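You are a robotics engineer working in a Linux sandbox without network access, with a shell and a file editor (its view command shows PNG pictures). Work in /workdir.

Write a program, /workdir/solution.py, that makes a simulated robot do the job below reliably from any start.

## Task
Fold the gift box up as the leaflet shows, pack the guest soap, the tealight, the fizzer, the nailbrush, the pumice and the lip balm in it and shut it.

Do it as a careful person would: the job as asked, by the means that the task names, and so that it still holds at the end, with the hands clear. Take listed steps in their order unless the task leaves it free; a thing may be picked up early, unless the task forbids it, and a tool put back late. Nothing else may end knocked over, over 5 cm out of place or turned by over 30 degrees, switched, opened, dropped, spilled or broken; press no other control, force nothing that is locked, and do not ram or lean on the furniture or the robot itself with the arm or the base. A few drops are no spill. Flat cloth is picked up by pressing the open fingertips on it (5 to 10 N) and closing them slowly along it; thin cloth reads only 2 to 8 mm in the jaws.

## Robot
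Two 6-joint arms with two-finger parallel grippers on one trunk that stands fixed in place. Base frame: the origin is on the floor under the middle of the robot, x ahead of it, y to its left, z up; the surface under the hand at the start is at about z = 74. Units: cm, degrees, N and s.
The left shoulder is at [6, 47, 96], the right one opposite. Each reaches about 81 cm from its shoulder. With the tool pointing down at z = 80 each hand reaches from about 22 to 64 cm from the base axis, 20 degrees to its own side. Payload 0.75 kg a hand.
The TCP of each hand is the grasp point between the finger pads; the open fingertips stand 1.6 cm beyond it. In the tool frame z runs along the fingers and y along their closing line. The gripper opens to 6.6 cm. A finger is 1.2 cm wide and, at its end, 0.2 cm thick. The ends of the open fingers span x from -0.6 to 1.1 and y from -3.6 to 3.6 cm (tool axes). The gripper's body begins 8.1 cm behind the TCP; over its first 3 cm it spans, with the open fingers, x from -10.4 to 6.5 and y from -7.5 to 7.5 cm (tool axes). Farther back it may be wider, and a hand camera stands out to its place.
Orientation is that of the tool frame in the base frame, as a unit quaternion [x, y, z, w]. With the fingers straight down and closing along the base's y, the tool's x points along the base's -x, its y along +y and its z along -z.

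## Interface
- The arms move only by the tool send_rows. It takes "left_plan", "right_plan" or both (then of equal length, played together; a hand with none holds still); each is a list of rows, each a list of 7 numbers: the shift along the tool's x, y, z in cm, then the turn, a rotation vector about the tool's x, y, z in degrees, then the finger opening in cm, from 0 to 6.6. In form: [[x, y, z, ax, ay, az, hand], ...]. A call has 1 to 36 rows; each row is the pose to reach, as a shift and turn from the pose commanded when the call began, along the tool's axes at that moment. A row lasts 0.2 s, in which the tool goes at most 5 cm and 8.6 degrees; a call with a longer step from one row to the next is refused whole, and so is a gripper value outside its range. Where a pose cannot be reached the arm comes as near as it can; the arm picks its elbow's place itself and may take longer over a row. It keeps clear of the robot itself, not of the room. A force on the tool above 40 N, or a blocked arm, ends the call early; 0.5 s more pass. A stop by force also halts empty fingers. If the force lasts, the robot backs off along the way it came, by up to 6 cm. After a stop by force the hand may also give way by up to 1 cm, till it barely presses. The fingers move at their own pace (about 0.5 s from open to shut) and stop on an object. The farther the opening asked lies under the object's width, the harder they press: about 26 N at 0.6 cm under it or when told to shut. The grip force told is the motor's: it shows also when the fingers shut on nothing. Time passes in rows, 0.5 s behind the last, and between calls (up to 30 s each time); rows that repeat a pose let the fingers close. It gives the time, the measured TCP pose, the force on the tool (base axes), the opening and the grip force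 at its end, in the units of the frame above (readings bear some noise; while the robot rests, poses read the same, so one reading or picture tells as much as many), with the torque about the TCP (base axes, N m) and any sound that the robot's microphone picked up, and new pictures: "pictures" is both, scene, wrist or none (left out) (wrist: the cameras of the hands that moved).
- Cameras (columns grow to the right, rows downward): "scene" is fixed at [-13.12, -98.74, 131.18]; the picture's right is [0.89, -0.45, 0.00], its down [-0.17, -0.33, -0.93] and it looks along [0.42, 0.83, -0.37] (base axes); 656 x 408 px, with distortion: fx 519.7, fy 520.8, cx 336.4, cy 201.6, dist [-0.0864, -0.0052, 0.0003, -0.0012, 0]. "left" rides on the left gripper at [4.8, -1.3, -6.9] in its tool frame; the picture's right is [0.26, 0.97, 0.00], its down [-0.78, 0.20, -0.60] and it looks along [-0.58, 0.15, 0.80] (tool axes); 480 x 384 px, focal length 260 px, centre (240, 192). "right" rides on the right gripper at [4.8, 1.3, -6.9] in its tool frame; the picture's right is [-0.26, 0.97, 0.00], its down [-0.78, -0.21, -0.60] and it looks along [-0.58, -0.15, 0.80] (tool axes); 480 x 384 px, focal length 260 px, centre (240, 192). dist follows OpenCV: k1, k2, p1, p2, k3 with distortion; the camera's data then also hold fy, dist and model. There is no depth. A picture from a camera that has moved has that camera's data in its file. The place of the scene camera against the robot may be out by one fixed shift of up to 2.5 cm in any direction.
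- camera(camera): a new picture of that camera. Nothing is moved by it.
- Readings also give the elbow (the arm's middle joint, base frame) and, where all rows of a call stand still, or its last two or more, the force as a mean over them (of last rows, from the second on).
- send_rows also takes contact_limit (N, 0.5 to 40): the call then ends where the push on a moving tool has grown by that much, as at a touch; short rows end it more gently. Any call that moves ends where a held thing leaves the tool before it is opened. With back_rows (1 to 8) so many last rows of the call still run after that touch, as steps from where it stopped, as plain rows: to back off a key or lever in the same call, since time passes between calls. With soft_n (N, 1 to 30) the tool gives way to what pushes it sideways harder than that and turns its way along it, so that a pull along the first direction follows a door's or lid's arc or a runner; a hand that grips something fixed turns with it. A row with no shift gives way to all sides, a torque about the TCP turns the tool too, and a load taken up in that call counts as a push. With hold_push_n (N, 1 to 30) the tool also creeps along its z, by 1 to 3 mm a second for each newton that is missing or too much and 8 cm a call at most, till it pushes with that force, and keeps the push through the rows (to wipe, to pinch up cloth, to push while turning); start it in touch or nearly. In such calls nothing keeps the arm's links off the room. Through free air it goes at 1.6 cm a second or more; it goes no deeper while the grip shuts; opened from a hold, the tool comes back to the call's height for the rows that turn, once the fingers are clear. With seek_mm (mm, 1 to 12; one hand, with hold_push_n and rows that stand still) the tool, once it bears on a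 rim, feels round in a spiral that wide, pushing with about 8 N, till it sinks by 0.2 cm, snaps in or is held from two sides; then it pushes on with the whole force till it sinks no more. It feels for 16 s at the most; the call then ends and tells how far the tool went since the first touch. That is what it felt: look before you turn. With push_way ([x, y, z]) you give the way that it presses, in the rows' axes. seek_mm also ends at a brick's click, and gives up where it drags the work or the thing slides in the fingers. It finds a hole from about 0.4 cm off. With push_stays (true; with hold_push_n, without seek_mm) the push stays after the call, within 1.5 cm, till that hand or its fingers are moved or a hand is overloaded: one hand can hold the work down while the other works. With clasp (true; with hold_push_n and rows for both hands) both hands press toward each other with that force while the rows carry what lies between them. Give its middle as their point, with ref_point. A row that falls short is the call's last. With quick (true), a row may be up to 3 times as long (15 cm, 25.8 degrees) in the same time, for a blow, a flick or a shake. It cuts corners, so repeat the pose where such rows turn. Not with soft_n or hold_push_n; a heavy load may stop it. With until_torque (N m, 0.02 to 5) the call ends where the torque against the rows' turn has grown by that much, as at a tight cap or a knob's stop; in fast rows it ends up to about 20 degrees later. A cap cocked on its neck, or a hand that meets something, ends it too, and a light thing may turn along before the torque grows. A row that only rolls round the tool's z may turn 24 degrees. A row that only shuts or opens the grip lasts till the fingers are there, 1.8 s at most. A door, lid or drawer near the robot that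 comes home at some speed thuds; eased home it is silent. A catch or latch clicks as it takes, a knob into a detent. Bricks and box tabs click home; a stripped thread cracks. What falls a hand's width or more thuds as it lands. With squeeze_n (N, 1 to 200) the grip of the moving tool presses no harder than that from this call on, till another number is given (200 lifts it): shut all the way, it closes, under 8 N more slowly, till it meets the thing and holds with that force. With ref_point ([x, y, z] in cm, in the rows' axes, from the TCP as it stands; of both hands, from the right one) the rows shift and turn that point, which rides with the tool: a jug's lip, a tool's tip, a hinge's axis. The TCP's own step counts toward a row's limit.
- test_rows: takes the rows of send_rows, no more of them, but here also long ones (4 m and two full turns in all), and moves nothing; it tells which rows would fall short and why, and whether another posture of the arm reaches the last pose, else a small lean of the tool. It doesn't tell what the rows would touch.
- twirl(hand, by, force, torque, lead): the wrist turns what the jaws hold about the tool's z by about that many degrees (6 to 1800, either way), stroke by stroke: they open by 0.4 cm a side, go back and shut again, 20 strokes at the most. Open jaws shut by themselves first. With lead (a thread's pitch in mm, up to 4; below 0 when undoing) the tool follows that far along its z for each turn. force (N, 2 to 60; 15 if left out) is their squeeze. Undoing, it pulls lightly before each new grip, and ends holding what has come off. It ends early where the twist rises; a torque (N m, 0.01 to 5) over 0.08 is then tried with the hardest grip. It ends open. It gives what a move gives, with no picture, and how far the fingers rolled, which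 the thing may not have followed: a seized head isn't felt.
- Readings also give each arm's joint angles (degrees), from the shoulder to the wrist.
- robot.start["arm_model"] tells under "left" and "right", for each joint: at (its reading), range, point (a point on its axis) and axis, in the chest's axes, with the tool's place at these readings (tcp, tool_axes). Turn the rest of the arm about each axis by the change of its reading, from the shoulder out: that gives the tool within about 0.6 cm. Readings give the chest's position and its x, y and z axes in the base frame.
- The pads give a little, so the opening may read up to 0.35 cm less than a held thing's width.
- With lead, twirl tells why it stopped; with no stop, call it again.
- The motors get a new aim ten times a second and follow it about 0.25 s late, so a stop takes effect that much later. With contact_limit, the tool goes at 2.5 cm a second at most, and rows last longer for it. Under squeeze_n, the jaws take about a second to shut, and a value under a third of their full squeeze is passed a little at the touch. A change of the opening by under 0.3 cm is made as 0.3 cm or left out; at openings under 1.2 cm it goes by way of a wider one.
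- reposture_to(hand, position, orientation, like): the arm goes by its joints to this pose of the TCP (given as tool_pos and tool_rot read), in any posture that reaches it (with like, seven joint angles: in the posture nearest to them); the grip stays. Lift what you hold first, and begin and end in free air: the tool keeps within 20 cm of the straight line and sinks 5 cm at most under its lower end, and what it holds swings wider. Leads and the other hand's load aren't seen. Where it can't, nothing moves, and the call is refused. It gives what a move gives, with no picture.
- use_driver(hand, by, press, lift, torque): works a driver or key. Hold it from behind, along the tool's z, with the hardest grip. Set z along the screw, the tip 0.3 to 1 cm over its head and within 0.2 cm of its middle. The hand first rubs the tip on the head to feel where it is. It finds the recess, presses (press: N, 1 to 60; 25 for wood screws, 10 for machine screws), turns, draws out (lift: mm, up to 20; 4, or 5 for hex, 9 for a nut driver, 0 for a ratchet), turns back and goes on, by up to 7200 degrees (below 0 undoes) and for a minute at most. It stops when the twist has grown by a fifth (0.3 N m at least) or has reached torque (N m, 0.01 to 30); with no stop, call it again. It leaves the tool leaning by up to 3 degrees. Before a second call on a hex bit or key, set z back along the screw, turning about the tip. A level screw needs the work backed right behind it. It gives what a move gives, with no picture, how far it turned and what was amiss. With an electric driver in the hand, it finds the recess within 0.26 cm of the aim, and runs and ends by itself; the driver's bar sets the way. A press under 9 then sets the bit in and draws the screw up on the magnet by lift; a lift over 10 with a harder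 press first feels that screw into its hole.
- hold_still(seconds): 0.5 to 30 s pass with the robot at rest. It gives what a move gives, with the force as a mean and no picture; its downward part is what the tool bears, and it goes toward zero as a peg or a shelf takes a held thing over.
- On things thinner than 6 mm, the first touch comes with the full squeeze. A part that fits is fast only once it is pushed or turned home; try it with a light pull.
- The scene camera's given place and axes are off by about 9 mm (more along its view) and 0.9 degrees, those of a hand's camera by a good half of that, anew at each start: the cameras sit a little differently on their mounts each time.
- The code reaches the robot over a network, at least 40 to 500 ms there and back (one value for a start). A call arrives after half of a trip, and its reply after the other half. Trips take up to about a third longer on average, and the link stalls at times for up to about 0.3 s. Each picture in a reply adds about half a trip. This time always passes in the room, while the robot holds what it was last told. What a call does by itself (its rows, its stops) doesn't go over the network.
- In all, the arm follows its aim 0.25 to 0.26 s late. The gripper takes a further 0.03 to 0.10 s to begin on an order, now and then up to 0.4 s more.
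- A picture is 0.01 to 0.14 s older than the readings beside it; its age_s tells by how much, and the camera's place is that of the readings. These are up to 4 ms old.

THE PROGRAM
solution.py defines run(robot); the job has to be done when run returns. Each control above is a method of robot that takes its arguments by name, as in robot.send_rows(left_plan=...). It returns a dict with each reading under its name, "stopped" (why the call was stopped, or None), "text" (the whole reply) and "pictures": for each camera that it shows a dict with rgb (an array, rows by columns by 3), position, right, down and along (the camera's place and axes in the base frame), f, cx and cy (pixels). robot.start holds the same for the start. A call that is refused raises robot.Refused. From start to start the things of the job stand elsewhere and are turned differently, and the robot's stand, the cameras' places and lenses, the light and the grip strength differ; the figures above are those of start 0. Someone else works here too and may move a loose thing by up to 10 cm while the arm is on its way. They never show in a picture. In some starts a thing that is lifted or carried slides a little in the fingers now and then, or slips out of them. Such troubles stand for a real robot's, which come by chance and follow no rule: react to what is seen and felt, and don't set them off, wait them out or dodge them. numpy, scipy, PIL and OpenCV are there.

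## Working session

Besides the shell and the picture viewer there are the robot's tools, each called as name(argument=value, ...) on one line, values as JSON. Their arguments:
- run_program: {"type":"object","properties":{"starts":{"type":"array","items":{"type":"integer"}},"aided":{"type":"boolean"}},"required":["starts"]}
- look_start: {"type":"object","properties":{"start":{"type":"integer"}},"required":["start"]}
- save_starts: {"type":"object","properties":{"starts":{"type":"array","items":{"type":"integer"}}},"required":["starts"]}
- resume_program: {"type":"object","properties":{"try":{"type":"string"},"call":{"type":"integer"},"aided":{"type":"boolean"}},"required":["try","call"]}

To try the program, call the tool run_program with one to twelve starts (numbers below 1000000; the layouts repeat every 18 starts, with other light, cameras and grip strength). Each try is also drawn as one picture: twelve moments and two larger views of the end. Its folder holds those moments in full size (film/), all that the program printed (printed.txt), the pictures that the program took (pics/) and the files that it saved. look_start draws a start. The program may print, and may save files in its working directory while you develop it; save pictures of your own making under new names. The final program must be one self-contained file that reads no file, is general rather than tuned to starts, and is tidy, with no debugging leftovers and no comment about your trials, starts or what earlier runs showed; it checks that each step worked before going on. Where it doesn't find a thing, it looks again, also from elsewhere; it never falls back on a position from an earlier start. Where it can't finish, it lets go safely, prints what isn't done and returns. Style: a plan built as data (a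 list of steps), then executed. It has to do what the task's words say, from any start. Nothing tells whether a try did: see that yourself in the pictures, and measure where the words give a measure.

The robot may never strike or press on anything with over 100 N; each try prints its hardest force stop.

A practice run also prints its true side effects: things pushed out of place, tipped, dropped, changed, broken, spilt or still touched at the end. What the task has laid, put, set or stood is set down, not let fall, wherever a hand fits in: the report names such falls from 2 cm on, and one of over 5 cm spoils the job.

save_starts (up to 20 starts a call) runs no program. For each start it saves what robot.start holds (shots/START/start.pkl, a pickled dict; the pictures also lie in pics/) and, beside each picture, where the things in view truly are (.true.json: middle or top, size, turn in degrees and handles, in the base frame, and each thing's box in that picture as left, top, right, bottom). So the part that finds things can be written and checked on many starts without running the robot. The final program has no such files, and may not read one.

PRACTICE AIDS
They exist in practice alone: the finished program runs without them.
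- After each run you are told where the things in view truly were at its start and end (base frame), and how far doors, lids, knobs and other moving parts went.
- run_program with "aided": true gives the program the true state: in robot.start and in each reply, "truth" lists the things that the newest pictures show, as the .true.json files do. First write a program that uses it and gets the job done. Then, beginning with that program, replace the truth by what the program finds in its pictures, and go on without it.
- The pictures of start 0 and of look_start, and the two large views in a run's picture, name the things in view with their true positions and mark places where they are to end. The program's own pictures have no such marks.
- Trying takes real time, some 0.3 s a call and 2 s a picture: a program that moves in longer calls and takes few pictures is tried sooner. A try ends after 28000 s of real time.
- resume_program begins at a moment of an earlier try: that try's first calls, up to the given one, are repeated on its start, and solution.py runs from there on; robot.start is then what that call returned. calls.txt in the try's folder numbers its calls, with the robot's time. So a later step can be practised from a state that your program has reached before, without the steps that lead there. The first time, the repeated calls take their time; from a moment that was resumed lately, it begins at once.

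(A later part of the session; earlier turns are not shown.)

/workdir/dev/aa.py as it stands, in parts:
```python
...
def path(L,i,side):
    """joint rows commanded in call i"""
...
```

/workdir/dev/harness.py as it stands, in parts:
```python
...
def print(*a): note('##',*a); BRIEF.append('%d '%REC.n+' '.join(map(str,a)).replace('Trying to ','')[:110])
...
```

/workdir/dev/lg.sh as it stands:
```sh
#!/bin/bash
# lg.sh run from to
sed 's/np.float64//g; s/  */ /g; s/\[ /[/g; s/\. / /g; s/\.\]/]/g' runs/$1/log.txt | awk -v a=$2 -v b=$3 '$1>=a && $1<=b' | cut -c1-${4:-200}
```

```bash
cd /workdir && cat src/d_box.py && cat dev/dry.py
```

```text
# ---------------------------------------------------------------- the box

CARD = 0.3


class Panel:
    """A piece of the flat blank in the box's own axes, x across the box and y toward the lid.
    The first two corners are the ends of the crease that joins it to its parent."""

    def __init__(self, parent, *corners):
        self.parent = parent
        self.corners = np.array([(x, y, CARD / 2) for x, y in corners])
        self.crease = self.corners[:2].mean(0)
        along = np.abs(unit(self.corners[1] - self.corners[0]))
        out = unit((self.corners[2] - self.crease) * (1 - along))
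        self.axes = np.column_stack([out, along, UP])
        self.length, self.half, _ = ((self.corners - self.crease) @ self.axes).max(0)

    def edges(self):
        """The ends of each edge and the way out of the panel there."""
        for a, b in zip(self.corners, np.roll(self.corners, -1, 0)):
            normal = unit(np.cross(b - a, UP))
            yield a, b, normal * np.sign(normal @ (a - self.corners.mean(0)))


def whole(parent, *corners):
    """A panel across the box's middle, from its corners on one side."""
    first, *others = corners
    return Panel(parent, (-first[0], first[1]), *corners, *((-x, y) for x, y in reversed(others)))


def pair(name, parent, *corners):
    """A panel on each side of the box, from its corners on the right."""
    return {side + " " + name: Panel(parent.replace("its", side), *((sign * x, y) for x, y in corners))
            for side, sign in (("right", 1), ("left", -1))}


PANELS = {"base": whole(None, (9.15, -7.4), (9.15, 7.42)),
          "front wall": whole("base", (9.15, -7.4), (9.15, -12.11)),
          "wall top": whole("front wall", (8.82, -12.11), (8.8, -12.77)),
          "inner wall": whole("wall top", (8.8, -12.77), (8.64, -17.4)),
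          **pair("tab", "inner wall", (3.4, -17.4), (6.4, -17.4), (6.4, -17.7), (3.4, -17.7)),
          **pair("side", "base", (9.15, -7.07), (9.15, 7.07), (13.89, 7.07), (13.89, -7.07)),
          **pair("front ear", "its side", (9.35, -7.07), (13.7, -7.07), (13.7, -11), (12.8, -12.99), (9.35, -12.99)),
          **pair("back ear", "its side", (9.35, 7.07), (13.7, 7.07), (13.7, 10.4), (12.7, 12.35), (9.35, 12.35)),
          "back wall": whole("base", (9.15, 7.42), (9.15, 12.11)),
          "lid": whole("back wall", (8.72, 12.11), (8.72, 25.9)),
          **pair("wing", "lid", (8.72, 12.4), (8.72, 25.22), (12.62, 23.62), (12.62, 16.85), (11.65, 15.03),
                 (10.68, 13.72), (9.6, 12.87)),
          "flap": whole("lid", (8.2, 25.9), (7.12, 29.8))}


def family(panel):
    """A panel and all that hang on it."""
    return [panel] + [name for child in PANELS if PANELS[child].parent == panel for name in family(child)]


def rolled(wall, fold):
    """The angles of the front's three creases, when its inner half is folded so far over."""
    top = min(max(fold / 2, fold - 14), 90)
    return {"front wall": wall, "wall top": top, "inner wall": fold - top}


def hinged(shift, rot, name, angle):
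    """A shift and turn, with a turn about a panel's crease on the flat blank put before them."""
    panel = PANELS[name]
    bend = turn(angle * vec(panel.axes[1, 0], -panel.axes[0, 0], 0))
    return shift + rot @ (panel.crease - bend @ panel.crease), rot @ bend


class Box:
    """Where the box lies (x, y and turn), how far each crease is bent, and how far it is tipped back:
    from 0, on its base, to 1, on its back wall."""

    def __init__(self, place, angles=None, tip=0.0):
        self.place = np.array(place, float)
        self.angles = dict.fromkeys(PANELS, 0.0) | (angles or {})
        self.tip = tip
        self.slope = self.angles["back wall"] + self.angles["lid"]
        flat = self.origin, self.axes = vec(place[0], place[1], TABLE), rot_z(place[2])
        self.carried = {"base": hinged(*flat, "back wall", -tip * self.angles["back wall"]) if tip else flat}

    def bent(self, angles):
        return Box(self.place, self.angles | angles, self.tip)

    def at(self, place):
        return Box(place, self.angles, self.tip)

    def tipped(self, tip):
        return Box(self.place, self.angles, tip)

    def moved_by(self, crease):
        """The panels that move when a crease bends."""
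        hanging = family(crease)
        return [name for name in PANELS if name not in hanging] if self.tip and crease == "back wall" else hanging

    def point(self, x, y, z=0.0):
        return self.origin + self.way(x, y, z)

    def way(self, x, y, z=0.0):
        return self.axes @ (x, y, z)

    def carry(self, name):
        """The shift and turn that take a panel's points on the flat blank to where they are now."""
        if name not in self.carried:
            self.carried[name] = hinged(*self.carry(PANELS[name].parent), name, self.angles[name])
        return self.carried[name]

    def frame(self, name):
        """The middle of a panel's crease, and its axes: out from the crease, along it, and off its inner face."""
        shift, rot = self.carry(name)
        return shift + rot @ PANELS[name].crease, rot @ PANELS[name].axes

    def on(self, name, out, along=0.0, off=0.0):
        crease, axes = self.frame(name)
        return crease + axes @ (out, along, off)

    def corners(self, name):
        shift, rot = self.carry(name)
        return shift + PANELS[name].corners @ rot.T

    def blocks(self, without=()):
        """The panels as blocks: middle, axes and half size."""
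        return [(self.on(name, panel.length / 2), self.frame(name)[1], vec(panel.length / 2, panel.half, CARD / 2))
                for name, panel in PANELS.items() if name not in without and "tab" not in name]


# ---------------------------------------------------------------- the hands' shape and what is in their way

ROBOT_BODY = [(vec(0, 0, 76), np.eye(3), vec(19.7, 70, 9)), (vec(0, 0, 100), np.eye(3), vec(12, 35, 40))]


def finger_points(opening):
    """Points on the edges of the fingers, from the middle of the fingertips, and the room that each wants."""
    points = [(x, side * (opening / 2 + y), -d, 0.09 * d - 0.12)
              for side in (1, -1) for d in (0, 0.6, 1.2, 1.9, 2.7, 3.6, 4.6, 5.7, 7)
              for x in (-0.47 - 0.35 * d, 0.47 + 0.21 * d) for y in (0, min(0.26 + 0.41 * d, 2.2))]
    return np.array(points)


def hand_balls(opening):
    """Balls that fill the hand: middle and radius. The first eight are the fingers."""
    fingers = [(-0.07 * d, side * (opening / 2 + 0.6 * r), -d, r) for d, r in ((1, 0.8), (3, 1.4), (5.5, 2), (8, 2.2))
               for side in (1, -1)]
    rail = [(-0.4, y, -11.2, 2.3) for y in (-5.6, -2.8, 0, 2.8, 5.6)]
    return np.array(fingers + rail + [(-8.4, 0, -11, 3), (-4.5, 0, -12.5, 2.5), (4.4, 0, -9.3, 2.6),
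                                      (0, 0, -14.5, 3.7), (0, 0, -18, 3.5), (0, 0, -21.6, 3.5)])


def placed(shape, tips, rots):
    """A shape's points at one or many poses of the fingertips."""
    return np.asarray(tips)[..., None, :] + shape[:, :3] @ np.swapaxes(rots, -1, -2)


def distance(points, blocks):
    """How far each point is from the nearest block."""
    flat = points.reshape(-1, 3)
    nearest = np.full(len(flat), np.inf)
    for middle, axes, half in blocks:
        x, y, z = np.abs(axes.T @ flat.T - (middle @ axes)[:, None]) - half[:, None]
        outside = np.sqrt(np.maximum(x, 0) ** 2 + np.maximum(y, 0) ** 2 + np.maximum(z, 0) ** 2)
        nearest = np.minimum(nearest, outside + np.minimum(np.maximum(np.maximum(x, y), z), 0))
    return nearest.reshape(points.shape[:-1])


def room(tips, rots, opening, blocks, for_fingers=None):
    """The room that the hand has at each pose: that of its fingers beyond what they want, and that of its body."""
    fingers, body = finger_points(opening), hand_balls(opening)[8:]
    points, balls = placed(fingers, tips, rots), placed(body, tips, rots)
    fine = np.minimum(distance(points, blocks if for_fingers is None else for_fingers), points[..., 2] - TABLE)
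    rough = np.minimum(distance(balls, blocks + ROBOT_BODY), balls[..., 2] - TABLE)
    return (fine - fingers[:, 3]).min(-1), (rough - body[:, 3]).min(-1)


def arm_balls(arm):
    """Balls that fill an arm's hand and forearm as it stands."""
    shape = hand_balls(arm.opening)
    forearm = np.linspace(*arm.nominal(arm.joints)[2:], 9)
    return np.vstack([np.column_stack([placed(shape, *arm.pose()), shape[:, 3]]),
                      np.column_stack([forearm, np.full(len(forearm), 3.2)])])


def apart(tips, rots, opening, other):
    """The gap between a hand at each pose and the other arm as it stands."""
    mine, theirs = hand_balls(opening), arm_balls(other)
    gaps = cdist(placed(mine, tips, rots).reshape(-1, 3), theirs[:, :3]) - theirs[:, 3]
    return (gaps.min(1).reshape(len(tips), -1) - mine[:, 3]).min(1)
# dry run of the plan on an ideal robot with the true layouts; perception is replaced by expectation
import os
os.environ['OMP_NUM_THREADS']=os.environ['OPENBLAS_NUM_THREADS']='1'
exec(open('/workdir/dev/env.py').read())
import io,contextlib,traceback,time
from multiprocessing import Pool
LAY=pickle.load(open('/workdir/dev/layouts.pkl','rb')); TAB=pickle.load(open('/workdir/dev/tables.pkl','rb'))
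class Fake:
    class Refused(Exception): pass
    def __init__(s): s.hands=None; s.rows=0; s.pics=0; s.start=s.reply(); s.item=0
    def reply(s,**k):
        r={'stopped':None,'text':'heard: click, click','time':s.rows*0.2,'pictures':{}}
        for i,n in enumerate(('left','right')):
            a=s.hands.arms[i] if s.hands else None
            r[n+'_joint angles']=np.insert(a.aim if a else vec(30,10,80,0,80,0),2,0); r[n+'_opening']=max(a.opening,s.item) if a else 6.6; r[n+'_wrist_force']=[0,0,0]
        return r
    def send_rows(s,**k):
        s.rows+=len(k.get('left_plan') or k['right_plan'])+4
        return s.reply()
    def __getattr__(s,k): return s.reply
CW=carry_ware
def one(k):
    t0=time.time(); f=Fake(); hands=Hands(f); f.hands=hands; b=Bench(hands); T=LAY[k]; g=T['gift box']; out=[]
    b.box=Box((*g['centre'][:2],g['yaw'])); b.edge,lf=TAB[k]; ax=lf[1]@rot_y(30); b.leaflet=((lf[0]-10*lf[1][:,0])*(1,1,0)+74*UP+ax@(9,0,16),ax,vec(9.3,21.6,17))
    b.wares={n:vec(*T[n]['centre'][:2],0 if WARES[n].round else T[n]['yaw']) if n in T else vec(50,-42,10) for n in WARES}
    def view(arm): f.pics+=1
    hands.view=view
    def glance(arm,search=False):
        f.pics+=1; a=b.box.angles; new={}
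        for n,d in b.doubts.items():
            if d>0 and a[n]>60: new[n]=70 if n=='flap' and a[n]<80 else max(a[n],96) if 'wing' in n else max(a[n],89)
            if d>0 and 0<a[n]<12 and n not in('lid','back wall'): new[n]=12 if n!='front wall' else 8
            if n=='flap' and d>50: new[n]=70
        if b.doubts['wall top']>50: new|=rolled(89,179)
        if b.doubts['back wall']>20: new|={'back wall':33} if a['back wall']<50 else {}
        b.box=b.box.bent(new); b.doubts={n:min(d,2.0) for n,d in b.doubts.items()}; return True
    b.glance=glance
    b.miss=lambda *a:np.zeros(3)
    globals()['sight_ware']=lambda *a:True; globals()['covered']=lambda *a:1
    cw=CW
    def carry(bench,h):
        f.item=h.width
        if not h.boxed: out.append('fetch%s %.2f'%(h.skew,share_haul(bench,bench.box,h)[0]))
        return cw(bench,h)
    globals()['carry_ware']=carry
    sh=b.shift
    def shift(p): out.append('->(%.0f,%.0f,%.0f)'%(p[0],p[1],p[2]%360)); sh(p)
    b.shift=shift
    st=b.settle
    def settle(w,l): st(w,l); out.append('%.2f'%w(b.box))
    b.settle=settle
    buf=io.StringIO()
    try:
        with contextlib.redirect_stdout(buf):
            for s in make_plan(b.box):
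                n=s.arguments[0]; out.append('|'+(''.join(w[0] for w in n.split()) if isinstance(n,str) else s.what.split()[0]))
                f.item=WARES[n].size[1] if s.action is pack else 0
                if s.action is raise_back and not os.environ.get('ALL'): out[:]=[]
                if s.action is pack and os.environ.get('SHORT'): break
                if not attempt(b,s,1):
                    out.append('FAIL '+buf.getvalue().strip().split(': ',1)[-1][-70:]); buf.truncate(0); buf.seek(0)
                    if s.action is not pack: break
    except Exception: out.append(traceback.format_exc()[-600:])
    return '%d (%.0f,%.0f,%.0f) e%.0f %s  T%.0f P%d cpu%.0f'%(k,*g['centre'][:2],g['yaw']%360,b.edge,' '.join(out).replace(' |','|'),f.rows*0.2,f.pics,time.time()-t0)
if __name__=='__main__':
    with Pool(2) as p:
        for r in p.imap(one,[int(a) for a in sys.argv[1:]] or range(18)): print(r,flush=True)
```

```bash
cd /workdir && cat src/i_folds.py
```

```text
# ---------------------------------------------------------------- the strokes that fold the box

def torque(panel, angle, rest=0.0):
    """What a crease resists with at an angle, in N cm; up to where it was bent before, it is a spring."""
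    rest = max(rest, 0.0)
    before = 13 + rest / 0.6
    return (PANELS[panel].half * np.interp(max(angle, before), (13, 90, 160), (3.2, 3.5, 5.6))
            * np.clip((angle - rest) / (before - rest), 0.05, 1))


def bearing(box, point, rise, force, states):
    """The touches of a hold: open fingers above a point shut and press on it, clear of the box in some states."""
    return [Touch(point + rise * UP, box, opening=WIDE_OPEN), Touch(point + rise * UP, box),
            *(Touch(point + 0.7 * UP, state) for state in (*states, box)),
            Touch(point, box, -5 * UP), Touch(point, box, -force * UP)]


def holding(box, x, y, force, states=()):
    """Shut fingers that press the card to the table. Behind the base they tip the box onto its back wall."""
    laid = box.tipped(int(y > PANELS["back wall"].crease[1]))
    rise = 8 + (laid.tip - box.tip) * (y - PANELS["back wall"].crease[1]) * sin(box.slope)
    first, *touches = bearing(laid, box.point(x, y, CARD), rise, force, states)
    return Stroke([first._replace(box=box), *touches], pointers((20, 30, 38)))


def sliding(box, place):
    """Shut fingers press on the middle of the flat blank and draw it over the table."""
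    end = box.at(place)
    begin, stop = box.point(0, 5, CARD), end.point(0, 5, CARD)
    pull = 2.5 * unit(stop - begin) - 7 * UP
    return Stroke([*bearing(box, begin, 8, 7, ())[:3], Touch(begin, box, -7 * UP),
                   Touch(begin, box, pull), Touch(stop, end, pull), Touch(stop, end, -7 * UP),
                   Touch(stop + 0.7 * UP, end), Touch(stop + 7 * UP, end)], pointers((20, 30, 38)))


def carrying(box, side, place):
    """The fingers take a standing side, lead the box over the table and leave it on its base."""
    step = vec(*(place - box.place)[:2], wrap(place[2] - box.place[2]))

    def at(share, opening, out=2.4):
        state = box.at(box.place + share * step).tipped(box.tip * (1 - share))
        return Touch(state.on(side, 2.4) + (out - 2.4) * UP, state, opening=opening,
                     pitch=state.carry("base")[1] @ box.carry("base")[1].T)

    touches = [at(0, WIDE_OPEN, 9), at(0, 3, 8), at(0, 3), *(at(share, 0.01) for share in np.linspace(0, 1, 5)), at(1, 3), at(1, 3, 8)]
    return Stroke(touches, ramps(box.way(1, 0), (0,), spins=range(-45, 46, 5)), NONE, (side,))


def prying(box, panel, along, hinge, push, overhang):
    """A finger slides up to a flat panel's edge, sinks its pad below it, pushes on it, lifts it and lets it down.
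    Where the edge hangs over that of the table, the finger sinks without being pressed."""
    length, away = PANELS[panel].length, 1.3
    out = box.bent({hinge: 0, panel: 0}).frame(panel)[1][:, 0]
    edge = box.on(panel, length, along, -CARD / 2) * (1, 1, 0) + TABLE * UP
    lever = (edge - box.frame(hinge)[0]) @ out
    down, sink = (5, 5) if overhang else (2, 20)
    touches = [Touch(edge + away * out + 6 * UP, box), Touch(edge + away * out + UP, box),
               Touch(edge + away * out, box, -6 * UP), Touch(edge + 0.6 * out, box, -(down + 1) * UP - 4 * out),
               *(Touch(edge, box, -force * UP - push * out) for force in (down, sink, down))]
    for a in (4, 8, 12, 17, 24, 32):
        state = box.bent({hinge: box.angles[hinge] + a})
        point = edge + state.on(panel, length, along) - box.on(panel, length, along)
        touches.append(Touch(point, state, (torque(hinge, a) / lever + 4 - down - push * sin(a)) * UP - push * out,
                             pitch=turn(min(1.5 * a, 15) * np.cross(UP, out))))
    touches += [touches[-1]._replace(force=NONE), Touch(point + (away + 1.2) * out, box),
                Touch(edge + (away + 0.2) * out + 2 * UP, box)]
    touches = [touch._replace(opening=WIDE_OPEN) for touch in touches]
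    return Stroke(touches, ramps(-out, (5,)), -out, (panel,))


def bending(box, panel, along, under, angle):
    """A finger gets so far under a panel's raised edge, carries it up and over, and goes back."""
    length, begin = PANELS[panel].length, box.angles[panel]
    out = box.bent({panel: 0}).frame(panel)[1][:, 0]

    def at(a, share=1.0):
        state = box.bent({panel: a})
        normal = state.frame(panel)[1][:, 2]
        if a < 90:
            point = state.on(panel, length, along, -CARD / 2)
            return Touch(point - UP * min(under, point[2] - TABLE - 0.1), state, share * torque(panel, a, begin) / length * normal)
        return Touch(state.on(panel, length - under, along, -CARD / 2), state,
                     share * torque(panel, a, begin) / (length - under + 0.3) * normal, normal)

    first = at(min(begin, 89), 0).point
    start = [Touch(first + 1.5 * out + 6 * UP, box), Touch(first + 1.5 * out, box), Touch(first, box, -5 * out)]
    over = [at(a) for a in (30, 45, 60, 75) if a > begin + 5] + [at(a) for a in np.linspace(90, angle, 5)]
    back = [at(angle - 25, 0.5), at(angle - 50, 0.2), at(angle - 80, 0), at(angle - 100, 0)]
    back.append(back[-1]._replace(point=back[-1].point + 5 * UP))
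    touches = [touch._replace(opening=WIDE_OPEN) for touch in start + over + back]
    return Stroke(touches, ramps(-out, (8, 14, 20, 28), (0, -12, 12)), -out, (panel,))


def sweeping(box, ear, angle):
    """Shut fingers push an ear round its upright crease, low and far out so that its side stays, and go back."""
    side, radius = PANELS[ear].parent, PANELS[ear].length - 1.3

    def at(a, away=0.0, push=1.0):
        state = box.bent({ear: a})
        crease, axes = state.frame(ear)
        point = crease + radius * axes[:, 0] - (CARD / 2 + away) * axes[:, 2]
        return Touch(point - 0.9 * UP, state, push * torque(ear, a, begin) / radius * axes[:, 2], axes[:, 2], span=1.8)

    begin = box.angles[ear]
    first, last = at(begin, 1.5, 0), at(angle - 85, 0.8, 0)
    touches = [at(a) for a in np.linspace(begin + 5, angle, 8)] + [at(angle - 25, 0, 0.5), at(angle - 50, 0, 0), last]
    touches = [first._replace(point=first.point + 6 * UP), first, *touches]
    done = box.bent({ear: 90, side: 90})
    inward, end = done.frame(side)[1][:, 2], np.sign(PANELS[ear].crease[1]) * 6.3
    for along, off, force in ((1.7 * end, 2, 0), (end, 2, 0), (end, CARD / 2, 4), (end, 2, 0)):
        touches.append(Touch(done.on(side, 3.2, along, -off), done, force * inward, inward, span=1.8))
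    touches.append(touches[-1]._replace(point=touches[-1].point + 5 * UP))
    return Stroke(touches, pointers((30, 38, 45), -box.bent({ear: 0}).frame(ear)[1][:, 0], 15), UP, (ear, side))


def rolling(box, ease=0.0):
    """One finger raises the front wall and turns the inner wall over, while the other bears inward on the front wall;
    then they pinch the two together. A wall that is half rolled already is taken between the fingers instead.
    The front wall leans out a little, and by the ease more, while the inner wall passes over the ears."""
    out = box.way(0, -1)
    under, rest = box.point(0, -17.3, 0.3), box.angles["wall top"] + box.angles["inner wall"]

    def tilted(angle):
        return turn(angle * np.cross(UP, out))

    def round_wall(wall, away, back=0.0):
        now = box.bent({"front wall": wall})
        outer = now.on("front wall", 3, 0, -CARD / 2 - away)
        return Touch(outer + tilted(40) @ (back * UP - WIDE_OPEN * out), now, opening=WIDE_OPEN, pitch=tilted(40))

    if rest > 45:
        begin = box.angles["front wall"]
        touches = [*(round_wall(begin, 0.85, back) for back in (9, 4, 0)),
                   *(round_wall(wall, 0) for wall in np.linspace(begin, 88, 4))]
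    else:
        touches = [Touch(under + 1.5 * out + 6 * UP, box, pitch=tilted(40)),
                   Touch(under + 1.5 * out, box, pitch=tilted(40)), Touch(under, box, -2 * out, pitch=tilted(40))]
        for wall, opening in ((25, 0), (40, 1.5), (55, 3.0), (72, 4.5)):
            now = box.bent(rolled(wall, 13))
            touches.append(Touch(now.on("inner wall", 4.63, 0, -CARD / 2) - 1.6 * UP, now,
                                 3.3 * now.frame("inner wall")[1][:, 2], -UP, opening, tilted(40)))
    folds = (30, 90, 40), (50, 88, 40), (70, 86, 35), (90, 86, 25), (110, 87, 10), (128, 89, 0), (143, 90, 0)
    for fold, wall, tilt in folds[sum(int(rest > passed) for passed in (45, 55)):]:
        now = box.bent(rolled(wall - ease * (60 < fold < 120), fold))
        lever = np.interp(fold, (30, 110, 143), (3.3, 3.4, 4.4))
        normal, point = now.frame("inner wall")[1][:, 2], now.on("inner wall", lever, 0, -CARD / 2)
        force = 24 / lever * normal * torque("inner wall", fold, rest) / torque("inner wall", fold)
        opening = (((now.on("front wall", 4, 0, -CARD / 2) - point) @ out) / cos(tilt)
                   + np.interp(fold, (30, 50, 110), (2, 1.2, 0)))
        if fold > 90:
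            force = force * UP - (3 if fold < 120 else 5) * out
        touches.append(Touch(point, now, force, normal, opening, tilted(tilt)))
    for opening, press in ((3.3, 7), (2.5, 2), (1.8, 0), (1.2, 0)):
        touches.append(Touch(box.point(0, opening - 7.55, CARD), now, -press * UP - 4 * out, opening=opening))
    return Stroke(touches, ramps(out, (0,), spins=range(-30, 31, 5)), out, ("front wall", "wall top", "inner wall"))


def astride(box, height, opening, down=0.0, out=0.0, tilt=0.0):
    """The fingers on both sides of the doubled front wall; with a tilt the inner one is the higher."""
    return Touch(box.point(0, opening / 2 - 7.15, height), box, box.way(0, -out, -down), opening=opening,
                 pitch=turn(box.way(tilt, 0)))


def on_front(box, height, force=0.0):
    """Shut fingers on the front wall's top, or above it."""
    return Touch(box.point(0, -6.85, 5.1 + height), box, -force * UP)


def rearing(box, angle):
    """Shut fingers push on the front wall, swing the tray up about the back wall's crease and let it sink back."""
    def at(a, force, away=0.0):
        state = box.bent({"back wall": a}).tipped(1)
        normal = state.frame("front wall")[1][:, 2]
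        return Touch(state.on("front wall", 3.1, 0, -CARD / 2 - away), state, force * normal, normal)

    begin = box.angles["back wall"]
    first, last = at(begin, 0, 2), at(angle - 42, 0, 2.5)
    touches = [first._replace(point=first.point + 6 * UP), first, at(begin, 6),
               *(at(a, 9) for a in np.linspace(begin + 4, angle, 8)),
               at(angle - 18, 6), at(angle - 36, 3), last, last._replace(point=last.point + 4 * UP)]
    return Stroke(touches, pointers((36, 43, 50), box.way(0, 1), 30), UP, ("front wall", "wall top"))


def on_lid(box, wall, lid, reach, force, away=0.0):
    """Shut fingers that press on the lid's outer face."""
    state = box.bent({"back wall": wall, "lid": lid})
    normal = state.frame("lid")[1][:, 2]
    return Touch(state.on("lid", reach, 0, -CARD / 2 - away), state, force * normal, normal)


def on_flap(box, lid, flap, away=0.0):
    """Shut fingers with the flap's end on their back, where it can slide."""
    state, rest, length = box.bent({"back wall": 90, "lid": lid, "flap": flap}), box.angles["flap"], PANELS["flap"].length
    end = state.on("flap", length, 0, -CARD / 2)
    below = min(np.interp(flap, (rest, 100), (0.8, 1.6)), end[2] - TABLE - 5.1)
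    return Touch(end + box.way(0, 0.35 * below - away, 0.3 * away - below), state,
                 (not away) * torque("flap", flap, rest) / length * box.way(0, 0.95, 0.3), box.way(0, 1))


def under_lid(box, wall, lid, force, away=0.0):
    """Shut fingers with the lid's end on their back."""
    state = box.bent({"back wall": wall, "lid": lid})
    point = state.on("lid", PANELS["lid"].length, 0, -CARD / 2) + box.way(0, away - 1, -2.3)
    return Touch(np.maximum(point, (-np.inf, -np.inf, TABLE + 0.1)), state, force * state.frame("lid")[1][:, 2])


def uprighting(box):
    """The way up from where the lid rests: under its end and down its face, till the back wall stands."""
    wall, lid = box.angles["back wall"], box.angles["lid"]
    first = under_lid(box, wall, lid, 0, 3.5) if wall + lid < 60 else on_lid(box, wall, lid, 11.5, 0, 2)
    touches = [first._replace(point=first.point + box.way(0, 2, 8)), first]
    touches += [under_lid(box, slope - lid - 4, lid + 4, 1.5) for slope in (40, 54) if slope > wall + lid + 4]
    touches += [on_lid(box, slope - lid - 6, lid + 6, reach, force)
                for slope, reach, force in ((68, 11.5, 2), (78, 9, 2.5), (86, 7, 3)) if slope > wall + lid + 6]
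    return touches + [on_lid(box, 90, lid + 10, 5, 4), on_lid(box, 90, max(lid + 14, 25), 4.5, 6)]


def steadying(box, x, force, states):
    """Shut fingers that press on the front wall's top from outside."""
    return Stroke(bearing(box, box.point(x, -7.25, 5.0), 5, force, states), pointers((32, 38, 44), box.way(0, 1), 45))


def lowering(box):
    """Shut fingers push the lid from behind till the back wall stands and the lid is half way down."""
    wall, lid = box.angles["back wall"], box.angles["lid"]
    if lid < 25:
        return uprighting(box) + [on_lid(box, 90, angle, reach, force)
                                  for angle, reach, force in ((35, 6, 5), (43, 8, 4), (47, 9.3, 3.5))]
    first, end = on_lid(box, wall, lid, 3, 0, 2), max(lid + 4, 47)
    return [first._replace(point=first.point + box.way(0, 2, 6)), first,
            *(on_lid(box, wall + share * (90 - wall), lid + share * (end - lid), 3, 5 * share)
              for share in np.linspace(0, 1, 5)), on_lid(box, 90, end, 6, 4), on_lid(box, 90, end, 9.3, 3.5)]


def tucking(box, fold):
    """Touches on the lid and on its flap: the flap is folded back so far, and both go down till it is at the wall."""
    begin, rest = box.angles["lid"], box.angles["flap"]
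    states = [(begin, flap, 0.5) for flap in np.linspace(rest, fold, 6)[1:]]
    states += [(lid, fold, 0.75) for lid in (60, 65, 70) if lid > begin + 2]
    pairs = []
    for lid, flap, share in states:
        tuck = on_flap(box, lid, flap)
        moment = np.cross(tuck.force, tuck.point - tuck.box.frame("lid")[0]) @ box.way(1, 0)
        pairs.append((pressing(box, lid, share * (torque("lid", lid) + moment) / 9), tuck))
    return pairs


def leaving(box):
    """Touches on the lid, which goes on down, and of the fingers that draw back from its flap."""
    return [(pressing(box, lid, 8.5), Touch(box.point(0, y, z), box, box.way(0, push), box.way(0, 1)))
            for lid, y, z, push in ((73, -5.2, 5.1, 7), (75, -5.3, 5.1, 7), (76, -5.7, 5.2, 6), (78, -6.1, 5.4, 5),
                                    (80, -6.6, 5.7, 3), (82, -7.4, 6.2, 0), (84, -9, 7.5, 0))]


def pressing(box, lid, force, away=0.0):
    return on_lid(box, 90, lid, 9, force, away)


def patting(box):
    """Shut fingers press the lid home, lightly, so that their tips do not catch in the card."""
    touches = [pressing(box, 93, force, away) for force, away in ((0, 6), (0, 2.5), (3.5, 0), (0, 1), (0, 6))]
    return Stroke(touches, pointers((38, 46, 54)), UP, ("lid", "flap", "back wall"))


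def shutting(box):
    touches = lowering(box) + [pressing(box, 60, 8), pressing(box, 77, 8)] + patting(box).touches[2:]
    return Stroke(touches, pointers((46, 52, 58), box.way(0, -1), 30), UP, ("lid", "flap", "back wall"))


def handling(box, point, turns, opening):
    """The fingers come down on both sides of a point of a floor."""
    return Stroke([Touch(point + rise * UP, box, opening=opening) for rise in (8.5, 3, 0.35)], turns, NONE, (), 0.5, 14)
```

```bash
cd /workdir && ls runs | tail -8; cat dev/lq.sh; ls runs/076*/ | head -30; grep -n -i "glance\|look\|STEP\|tip" runs/076*/log.txt | head -90
```

```text
069_start99
070_start99
071_start92
072_start92
073_start92
074_start92
075_start92
076_start92
#!/bin/bash
dev/lg.sh $1 $2 $3 ${4:-170} | grep -v " miss \|gap\|sight" | sed 's/WT [0-9]*.81//; s/IW [0-9]*.9[789]//; s/BAD *$//'
calls.txt
ck_10.pkl
ck_11.pkl
ck_12.pkl
ck_13.pkl
ck_14.pkl
ck_15.pkl
ck_16.pkl
ck_17.pkl
ck_18.pkl
ck_19.pkl
ck_7.pkl
ck_8.pkl
ck_9.pkl
film
film.png
log.pkl
log.txt
pics
printed.txt
solution.py
views.pkl
1:209 504 == step 7 raise the back wall
2:213 515 glance r #0 [np.float64(0.97)]  err [-0. -0. -0.] | FW=90 IW=98 LBE=84 LS=92 RBE=89 RS=92 WT=81 BAD WT 90/81 IW 89/98
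3:218 526 glance l #1 [np.float64(0.65)]  TIP err [-0.1  0.   0.1] |  BAD WT 90/81 IW 89/98
5:222 544 glance l* #2 [np.float64(0.8)] BW=32~2 TIP err [ 0.1  0.  -0.3] | BW=33 LBE=85 LS=90 RBE=88 BAD WT 90/81 IW 89/98
6:222 544 == step 8 fold the far wing of the lid
7:225 551 glance r #3 [np.float64(0.92)]  TIP err [-0.   0.2  0.1] |  BAD WT 90/81 IW 89/98
9:227 560 glance l #4 [np.float64(0.88)]  TIP err [-0.   0.2  0.4] |  BAD WT 90/81 IW 89/98
10:234 574 glance l* #5 [np.float64(0.79)]  err [ 0.1 -0.1 -0.6] | BW=32 BAD WT 90/81 IW 89/98
11:235 579 glance l #6 [np.float64(0.78)]  err [-0.2  0.2 -0.3] |  BAD WT 90/81
12:240 592 glance r #7 [np.float64(0.96)]  TIP err [-0.4  0.1  0.1] | BW=29 LBE=84
18:245 607 glance r #8 [np.float64(0.98)] LW=6~4 TIP err [-0.4  0.3  0.4] | LLW=10
19:246 610 glance r* #9 [np.float64(0.96)]  TIP err [-0.3  0.1 -0.4] |  BAD IW 89/98
23:252 628 glance r* #10 [np.float64(0.94)] LW=29~2 TIP err [-0.4  0.2  0.6] | LLW=30 BAD IW 89/98
29:262 645 glance r* #11 [np.float64(0.91)] LW=89~2 TIP err [-0.2  0.1  0.4] | LLW=91 BAD IW 89/98
30:262 645 == step 9 fold the flap of the lid
31:265 653 glance l #12 [np.float64(0.85)]  TIP err [-0.2  0.3  0.7] |  BAD WT 90/81 IW 89/98
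32:266 656 glance l #13 [np.float64(0.98)]  TIP err [-0.1  0.2  0.4] |  BAD WT 90/81
33:271 668 glance r #14 [np.float64(0.92)]  TIP err [-0.2  0.1  0.3] |  BAD IW 89/98
39:276 681 glance r #15 [np.float64(0.95)] flap=9~4 TIP err [-0.2  0.1  0.3] | LF=12 BAD IW 89/98
40:277 685 glance r* #16 [np.float64(0.88)]  TIP err [-0.1  0.2  0.4] | 
46:287 702 glance r* #17 [np.float64(0.95)] flap=66~2 TIP err [-0.2  0.2  0.4] | LF=65 BAD IW 89/98
47:287 702 == step 10 fold the near wing of the lid
48:290 709 glance l #18 [0.0]  TIP err [-0.3 -0.8  0.4] | BW=31 BAD WT 90/81
49:291 712 glance l* #19 [np.float64(0.35), np.float64(0.36), np.float64(0.54)]  err [-0.4 -0.2  0.6] |  BAD WT 90/81 IW 89/98
51:292 724 glance l #20 [np.float64(0.72)] RS=91~2 err [-0.   0.1  0.5] |  BAD WT 90/81 IW 89/98
52:299 736 glance l* #21 [np.float64(0.87)]  err [ 0.  -0.1  0.5] |  BAD WT 90/81 IW 89/98
53:300 742 glance l #22 [np.float64(0.9)]  err [-0.1  0.1  0.1] | BW=30 BAD WT 90/81
54:305 753 glance r #23 [np.float64(0.92)]  TIP err [-0.1 -0.   0.4] | BW=29 BAD IW 89/98
60:310 767 glance r #24 [np.float64(0.91)] RW=1~5 TIP err [-0.3  0.   0.2] |  BAD IW 89/98
64:315 782 glance r* #25 [np.float64(0.93)] RW=9~3 TIP err [-0.1  0.1 -0.5] | RLW=9
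70:329 801 glance r* #26 [np.float64(0.94)] RW=91~2 TIP err [-0.2  0.2 -0.3] | RLW=91 BAD IW 89/98
71:329 801 == step 11 set the box on its base
72:332 809 glance l #27 [0.0]  TIP err [ 0.1 -0.7 -0.3] | BW=30 BAD WT 90/81
73:333 812 glance l* #28 [np.float64(0.25), np.float64(0.36), np.float64(0.77)]  err [-0.1 -0.2 -0.8] |  BAD WT 90/81 IW 89/98
74:333 812 == step 12 pack the guest soap
77:339 829 glance l #30 [np.float64(0.95)]  err [-0.1  0.  -0.6] |  BAD WT 90/81 IW 89/98
79:343 837 glance l #31 [np.float64(0.87)]  err [-0.1  0.   0.6] |  BAD WT 90/81 IW 89/98
80:343 837 == step 13 pack the tealight
83:349 853 glance l #34 [np.float64(0.91)]  err [-0.2 -0.   0.9] |  BAD WT 90/81 IW 89/98
85:353 861 glance l #35 [np.float64(0.82)]  err [-0.1  0.1  0.9] |  BAD WT 90/81 IW 89/98
86:353 861 == step 14 pack the fizzer
89:359 875 glance l #38 [np.float64(0.94)]  err [-0.1  0.2  0.4] |  BAD WT 89/81 IW 89/98
91:363 883 glance l #39 [np.float64(0.92)]  err [-0.2  0.2  0.5] |  BAD WT 89/81 IW 89/98
92:363 883 == step 15 pack the nailbrush
96:371 905 glance r #43 [np.float64(0.67)]  err [-0.4 -0.1  0.7] |  BAD WT 89/81 IW 89/98
98:375 912 glance r #44 [np.float64(0.98)]  err [-0.4 -0.1  0.6] |  BAD WT 89/81 IW 89/98
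99:375 912 == step 16 pack the pumice
103:382 934 glance l* #47 [np.float64(0.61)]  err [-0.  -0.1  0.3] |  BAD WT 89/81 IW 89/98
107:390 956 glance r #50 [np.float64(0.88)]  err [-0.4 -0.1  0.4] |  BAD WT 89/81 IW 89/98
109:394 964 glance r #51 [np.float64(0.89)]  err [-0.4  0.   0.4] | RS=91 BAD WT 89/81 IW 89/98
110:394 964 == step 17 pack the lip balm
112:395 968 glance r #53 [np.float64(0.8)]  err [-0.3 -0.1  0.5] |  BAD WT 89/81 IW 89/98
113:402 982 glance l* #54 [np.float64(0.63)]  err [-0.1 -0.3 -0.8] |  BAD WT 89/81 IW 89/98
119:411 1004 glance r* #56 [np.float64(0.9)]  err [ 0.  -0.2 -0.2] | 
122:417 1022 glance r #58 [np.float64(1.0)]  err [-0.  -0.1 -0.2] |  BAD WT 89/81 IW 89/98
124:421 1030 glance r #59 [np.float64(1.0)]  err [-0.1 -0.1 -0.5] |  BAD WT 89/81 IW 89/98
125:421 1030 == step 18 shut the lid
126:424 1037 glance l #61 [np.float64(0.8)]  err [ 0.   0.  -0.5] |  BAD WT 89/81 IW 89/98
127:429 1046 glance r #62 [np.float64(0.85)]  err [0.1 0.1 0.5] | FW=91 BAD WT 89/81 IW 89/98
129:442 1086 glance r* #63 [np.float64(0.98)] BW=89~2 lid=90~2 err [-0.1  0.1 -0.3] | BW=88 LBE=89 LLW=90 lid=95 RBE=89 RLW=90 BAD WT 89/81 lid 90/95
```

```bash
cd /workdir && cat src/f_track.py
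```

```text
# ---------------------------------------------------------------- following the box in pictures

def is_cut(name, a, b):
    """Whether a panel's edge between two corners is a cut and no crease."""
    creases = [other.crease for other in PANELS.values() if other.parent == name] + [PANELS[name].crease]
    return not any(np.linalg.norm(np.cross(c - a, unit(b - a))) < 0.01 and np.linalg.norm(c - (a + b) / 2) < 1
                   for c in creases)


def edge_samples():
    """Points on the edges of both faces of each panel, the ways out and along there, the panel's number, and
    whether the edge is a cut."""
    samples = [(a + (b - a) * t + face * UP, normal, unit(b - a), (k, is_cut(name, a, b), 0))
               for k, (name, panel) in enumerate(PANELS.items()) for a, b, normal in panel.edges()
               for count in [int(np.linalg.norm(b - a) / 0.6)] for t in (np.arange(count) + 0.5) / max(count, 1)
               for face in (CARD / 2, -CARD / 2)]
    points, outward, along, kind = np.array(samples).transpose(1, 0, 2)
    return points, outward, along, kind[:, 0].astype(int), kind[:, 1] > 0


def panel_planes():
    """Nine planes round each panel: their normals, a point on each, and whether it is a cut edge."""
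    planes = []
    for name, panel in PANELS.items():
        own = [(normal, a, is_cut(name, a, b)) for a, b, normal in panel.edges()]
        own += [(face * UP, panel.crease + face * UP * CARD / 2, False) for face in (1, -1)]
        planes.append(own + own[-1:] * (9 - len(own)))
    return [np.array([[plane[k] for plane in own] for own in planes]) for k in range(3)]


EDGE_POINTS, EDGE_OUTWARD, EDGE_ALONG, EDGE_OWNER, EDGE_CUT = edge_samples()
PLANE_NORMALS, PLANE_POINTS, PLANE_CUT = panel_planes()
STATES = [[rolled(wall, fold) for wall in range(0, 71, 5) for fold in range(0, 141, 10)] + [rolled(89, 179)],
          [{"back wall": wall, "lid": lid} for wall in range(0, 91, 3) for lid in range(-4, 97, 4)],
          *([{name: angle} for angle in range(-60 if "ear" in name else 0, 125, 2)]
            for name in PANELS if name.endswith(("side", "ear", "wing", "flap")))]


def edges_of(names):
    return np.flatnonzero(np.isin(EDGE_OWNER, [list(PANELS).index(name) for name in names]))


def edge_points(box, chosen):
    """Some edge samples in the base frame, and their panels' turns."""
    shifts, rots = (np.array(part)[EDGE_OWNER[chosen]] for part in zip(*map(box.carry, PANELS)))
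    return shifts + np.einsum("nij,nj->ni", rots, EDGE_POINTS[chosen]), rots


def shoot(box, eye, rays):
    """How many of its lengths each ray goes till it meets the box, and whether it meets a printed face."""
    shifts, rots = map(np.array, zip(*map(box.carry, PANELS)))
    normals = np.einsum("pij,pkj->kpi", rots, PLANE_NORMALS)
    ahead = np.sum(normals * (shifts + np.einsum("pij,pkj->kpi", rots, PLANE_POINTS) - eye), -1)
    rate = normals @ rays.T
    meet = ahead[..., None] / np.where(np.abs(rate) < 1e-9, 1e-9, rate)
    entering = np.where(rate < 0, meet, -np.inf)
    enter = entering.max(0)
    depth = np.where((enter < np.where(rate < 0, np.inf, meet).min(0)) & (enter > 0), enter, np.inf)
    first = depth.argmin(0)
    plane = entering[:, first, np.arange(len(rays))].argmax(0)
    return depth.min(0), np.isfinite(depth.min(0)) & ~PLANE_CUT[first, plane]


def outline(view, box, chosen, camera):
    """Those edge samples at which the picture should show a printed face end: numbers, pixels and ways out."""
    points, rots = edge_points(box, chosen)
    outward, along = (np.einsum("nij,nj->ni", rots, ways[chosen]) for ways in (EDGE_OUTWARD, EDGE_ALONG))
    pixels, normals = view.across(points, outward, along, camera)
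    keep = np.all([view.lookup(view.hidden, pixels + k * normals, 1.0) < 0.1 for k in (-3, 3)], 0)
    keep[keep] = shoot(box, camera[0], points[keep] - camera[0])[0] > 0.995
    chosen, pixels, normals = chosen[keep], pixels[keep], normals[keep]
    inner, outer = (shoot(box, camera[0], view.rays(pixels + k * normals, camera))[1] for k in (-0.7, 0.7))
    keep = inner != outer
    return chosen[keep], pixels[keep], (normals * np.where(inner, 1, -1)[:, None])[keep]


def face_ends(view, pixels, normals, window):
    """How sharply a printed face ends near each pixel, and how far along the normal."""
    steps = np.arange(-window - 1.5, window + 1.51, 0.5)
    ray = pixels[:, None] + normals[:, None] * steps[None, :, None]
    level = np.mean([view.lookup(view.teal, ray + k * (normals[:, None, ::-1] * (1, -1))) for k in (-2, 0, 2)], 0)
    fall = (level[:, :-4] - level[:, 4:]) * (view.lookup(view.hidden, ray[:, 2:-2], 1.0) < 0.1)
    peak = 1 + (np.minimum(fall, 0.45) + 0.05 * fall - 0.15 * np.abs(steps[2:-2]) / window)[:, 1:-1].argmax(1)
    near = np.clip(peak[:, None] + np.arange(-3, 4), 0, fall.shape[1] - 1)
    weight = np.maximum(np.take_along_axis(fall, near, 1), 1e-3) ** 2
    return np.sqrt(weight.max(1)), np.sum(weight * steps[2 + near], 1) / weight.sum(1)


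def agreement(view, box, shown, moving):
    """How well a picture bears out the area that some panels cover and the cut edges of the moving ones, in pixels."""
    mask = np.zeros(view.card.shape, np.uint8)
    for name in shown:
        corners = np.clip(view.project(box.corners(name)) - 0.5, -2000, 2000)
        cv2.fillConvexPoly(mask, np.round(corners * 8).astype(np.int32), 1, cv2.LINE_8, 3)
    chosen = edges_of(moving)[::2]
    chosen = chosen[EDGE_CUT[chosen]]
    points, rots = edge_points(box, chosen)
    points, sight = points - rots[:, :, 2] * CARD / 2, view.camera[0] - points
    facing = np.einsum("nij,nj,ni->n", rots, EDGE_OUTWARD[chosen], sight) / np.linalg.norm(sight, axis=1) ** 3
    areas = 0.6 * CARD * view.focal[0] ** 2 * np.maximum(facing, 0)
    areas *= shoot(box, view.camera[0], points - view.camera[0])[0] > 0.995
    return np.sum(view.evidence[mask > 0]) + areas @ view.lookup(view.cuts, view.project(points))


def scan(view, box, doubts, states):
    """Of some states of a few creases, the one within their doubts that a picture bears out best by far, or none."""
    creases = list(states[0])
    lost = {name for crease, doubt in doubts.items() if doubt > 12 and crease not in creases for name in box.moved_by(crease)}
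    shown = [name for name in PANELS if name not in lost]
    moving = [name for name in box.moved_by(creases[0]) if name not in lost]
    states = [state for state in states if all(abs(state[name] - box.angles[name]) <= doubts[name] + 2 for name in creases)]
    if not (moving and states):
        return {}
    boxes = [box.bent(state) for state in states]
    scores = np.array([agreement(view, bent, shown, moving) for bent in boxes])
    ends = np.array([[bent.on(name, PANELS[name].length) - bent.on("base", 0) for name in creases] for bent in boxes])
    rivals = np.linalg.norm(ends - ends[scores.argmax()], axis=-1).max(1) > 1.1 * len(creases)
    return states[scores.argmax()] if scores.max() > scores[rivals].max(initial=-np.inf) + 30 else {}


def refine(view, box, doubts, shift, windows):
    """Fit the place and the creases that are in doubt by a few degrees to a picture.
    Gives the box, the doubts that are left and the share of its outline that fits."""
    lost = {name for crease, doubt in doubts.items() if doubt > 12 for name in box.moved_by(crease)}
    free = [name for name, doubt in doubts.items() if doubt > 0 and name not in lost]
    chosen = edges_of([name for name in PANELS if name not in lost])
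    pivot = box.point(0, 0)

    def state(x):
        tilt = turn((x[4], x[5], 0))
        return (Box(x[:3], box.angles | dict(zip(free, x[6:])), box.tip),
                (pivot + tilt @ (view.camera[0] - pivot) + x[3] * UP, tilt @ view.camera[1]))

    x = mean = vec(*box.place, 0, 0, 0, *(box.angles[name] for name in free))
    spread = vec(shift, shift, 3 * shift, 0.2, 0.5, 0.5, *(doubts[name] for name in free))
    for window in windows:
        seen, pixels, normals = outline(view, state(x)[0], chosen, state(x)[1])
        sharp, offset = face_ends(view, pixels, normals, window)
        found = sharp > 0.25
        if found.sum() < 12:
            return box, doubts, 0.0
        target = (pixels + normals * offset[:, None])[found]

        def miss(values):
            now, camera = state(values)
            return np.sum((view.project(edge_points(now, seen[found])[0], camera) - target) * normals[found], 1)

        x, covariance = solve(miss, x, mean, spread, 2.5, max(window / 4, 1), 2)
    left = dict(zip(free, np.sqrt(np.diag(covariance))[6:]))
    return state(x)[0], doubts | left, np.sum(np.abs(miss(x)) < 1.3) / max(len(seen), 30)


def track(view, box, doubts, shift):
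    """Fit the box to a picture, from a place that may be out by a shift and creases that are in doubt.
    Gives the box, the doubts that are left and the share of its outline that fits."""
    box, doubts = refine(view, box, doubts, shift, (18, 12, 7, 4))[0], dict(doubts)
    for states in STATES:
        if max(doubts[name] for name in states[0]) > 12:
            angles = scan(view, box, doubts, states)
            box, doubts = box.bent(angles), doubts | dict.fromkeys(angles, 4.5)
    return refine(view, box, doubts, shift, (8, 5, 3, 3))
```

```bash
cd /workdir && python - <<'E'
import sys; sys.path.insert(0,'dev')
from ed import *
help(edit) if False else None
import inspect; print(inspect.getsource(edit))
E

```

```text
def edit(f,*pairs):
    p='/workdir/'+(f if '/' in f else 'src/'+f+'.py'); s=open(p).read()
    for a,b in zip(pairs[::2],pairs[1::2]):
        assert s.count(a)==1,(f,s.count(a),a[:70]); s=s.replace(a,b)
    open(p,'w').write(s)
```

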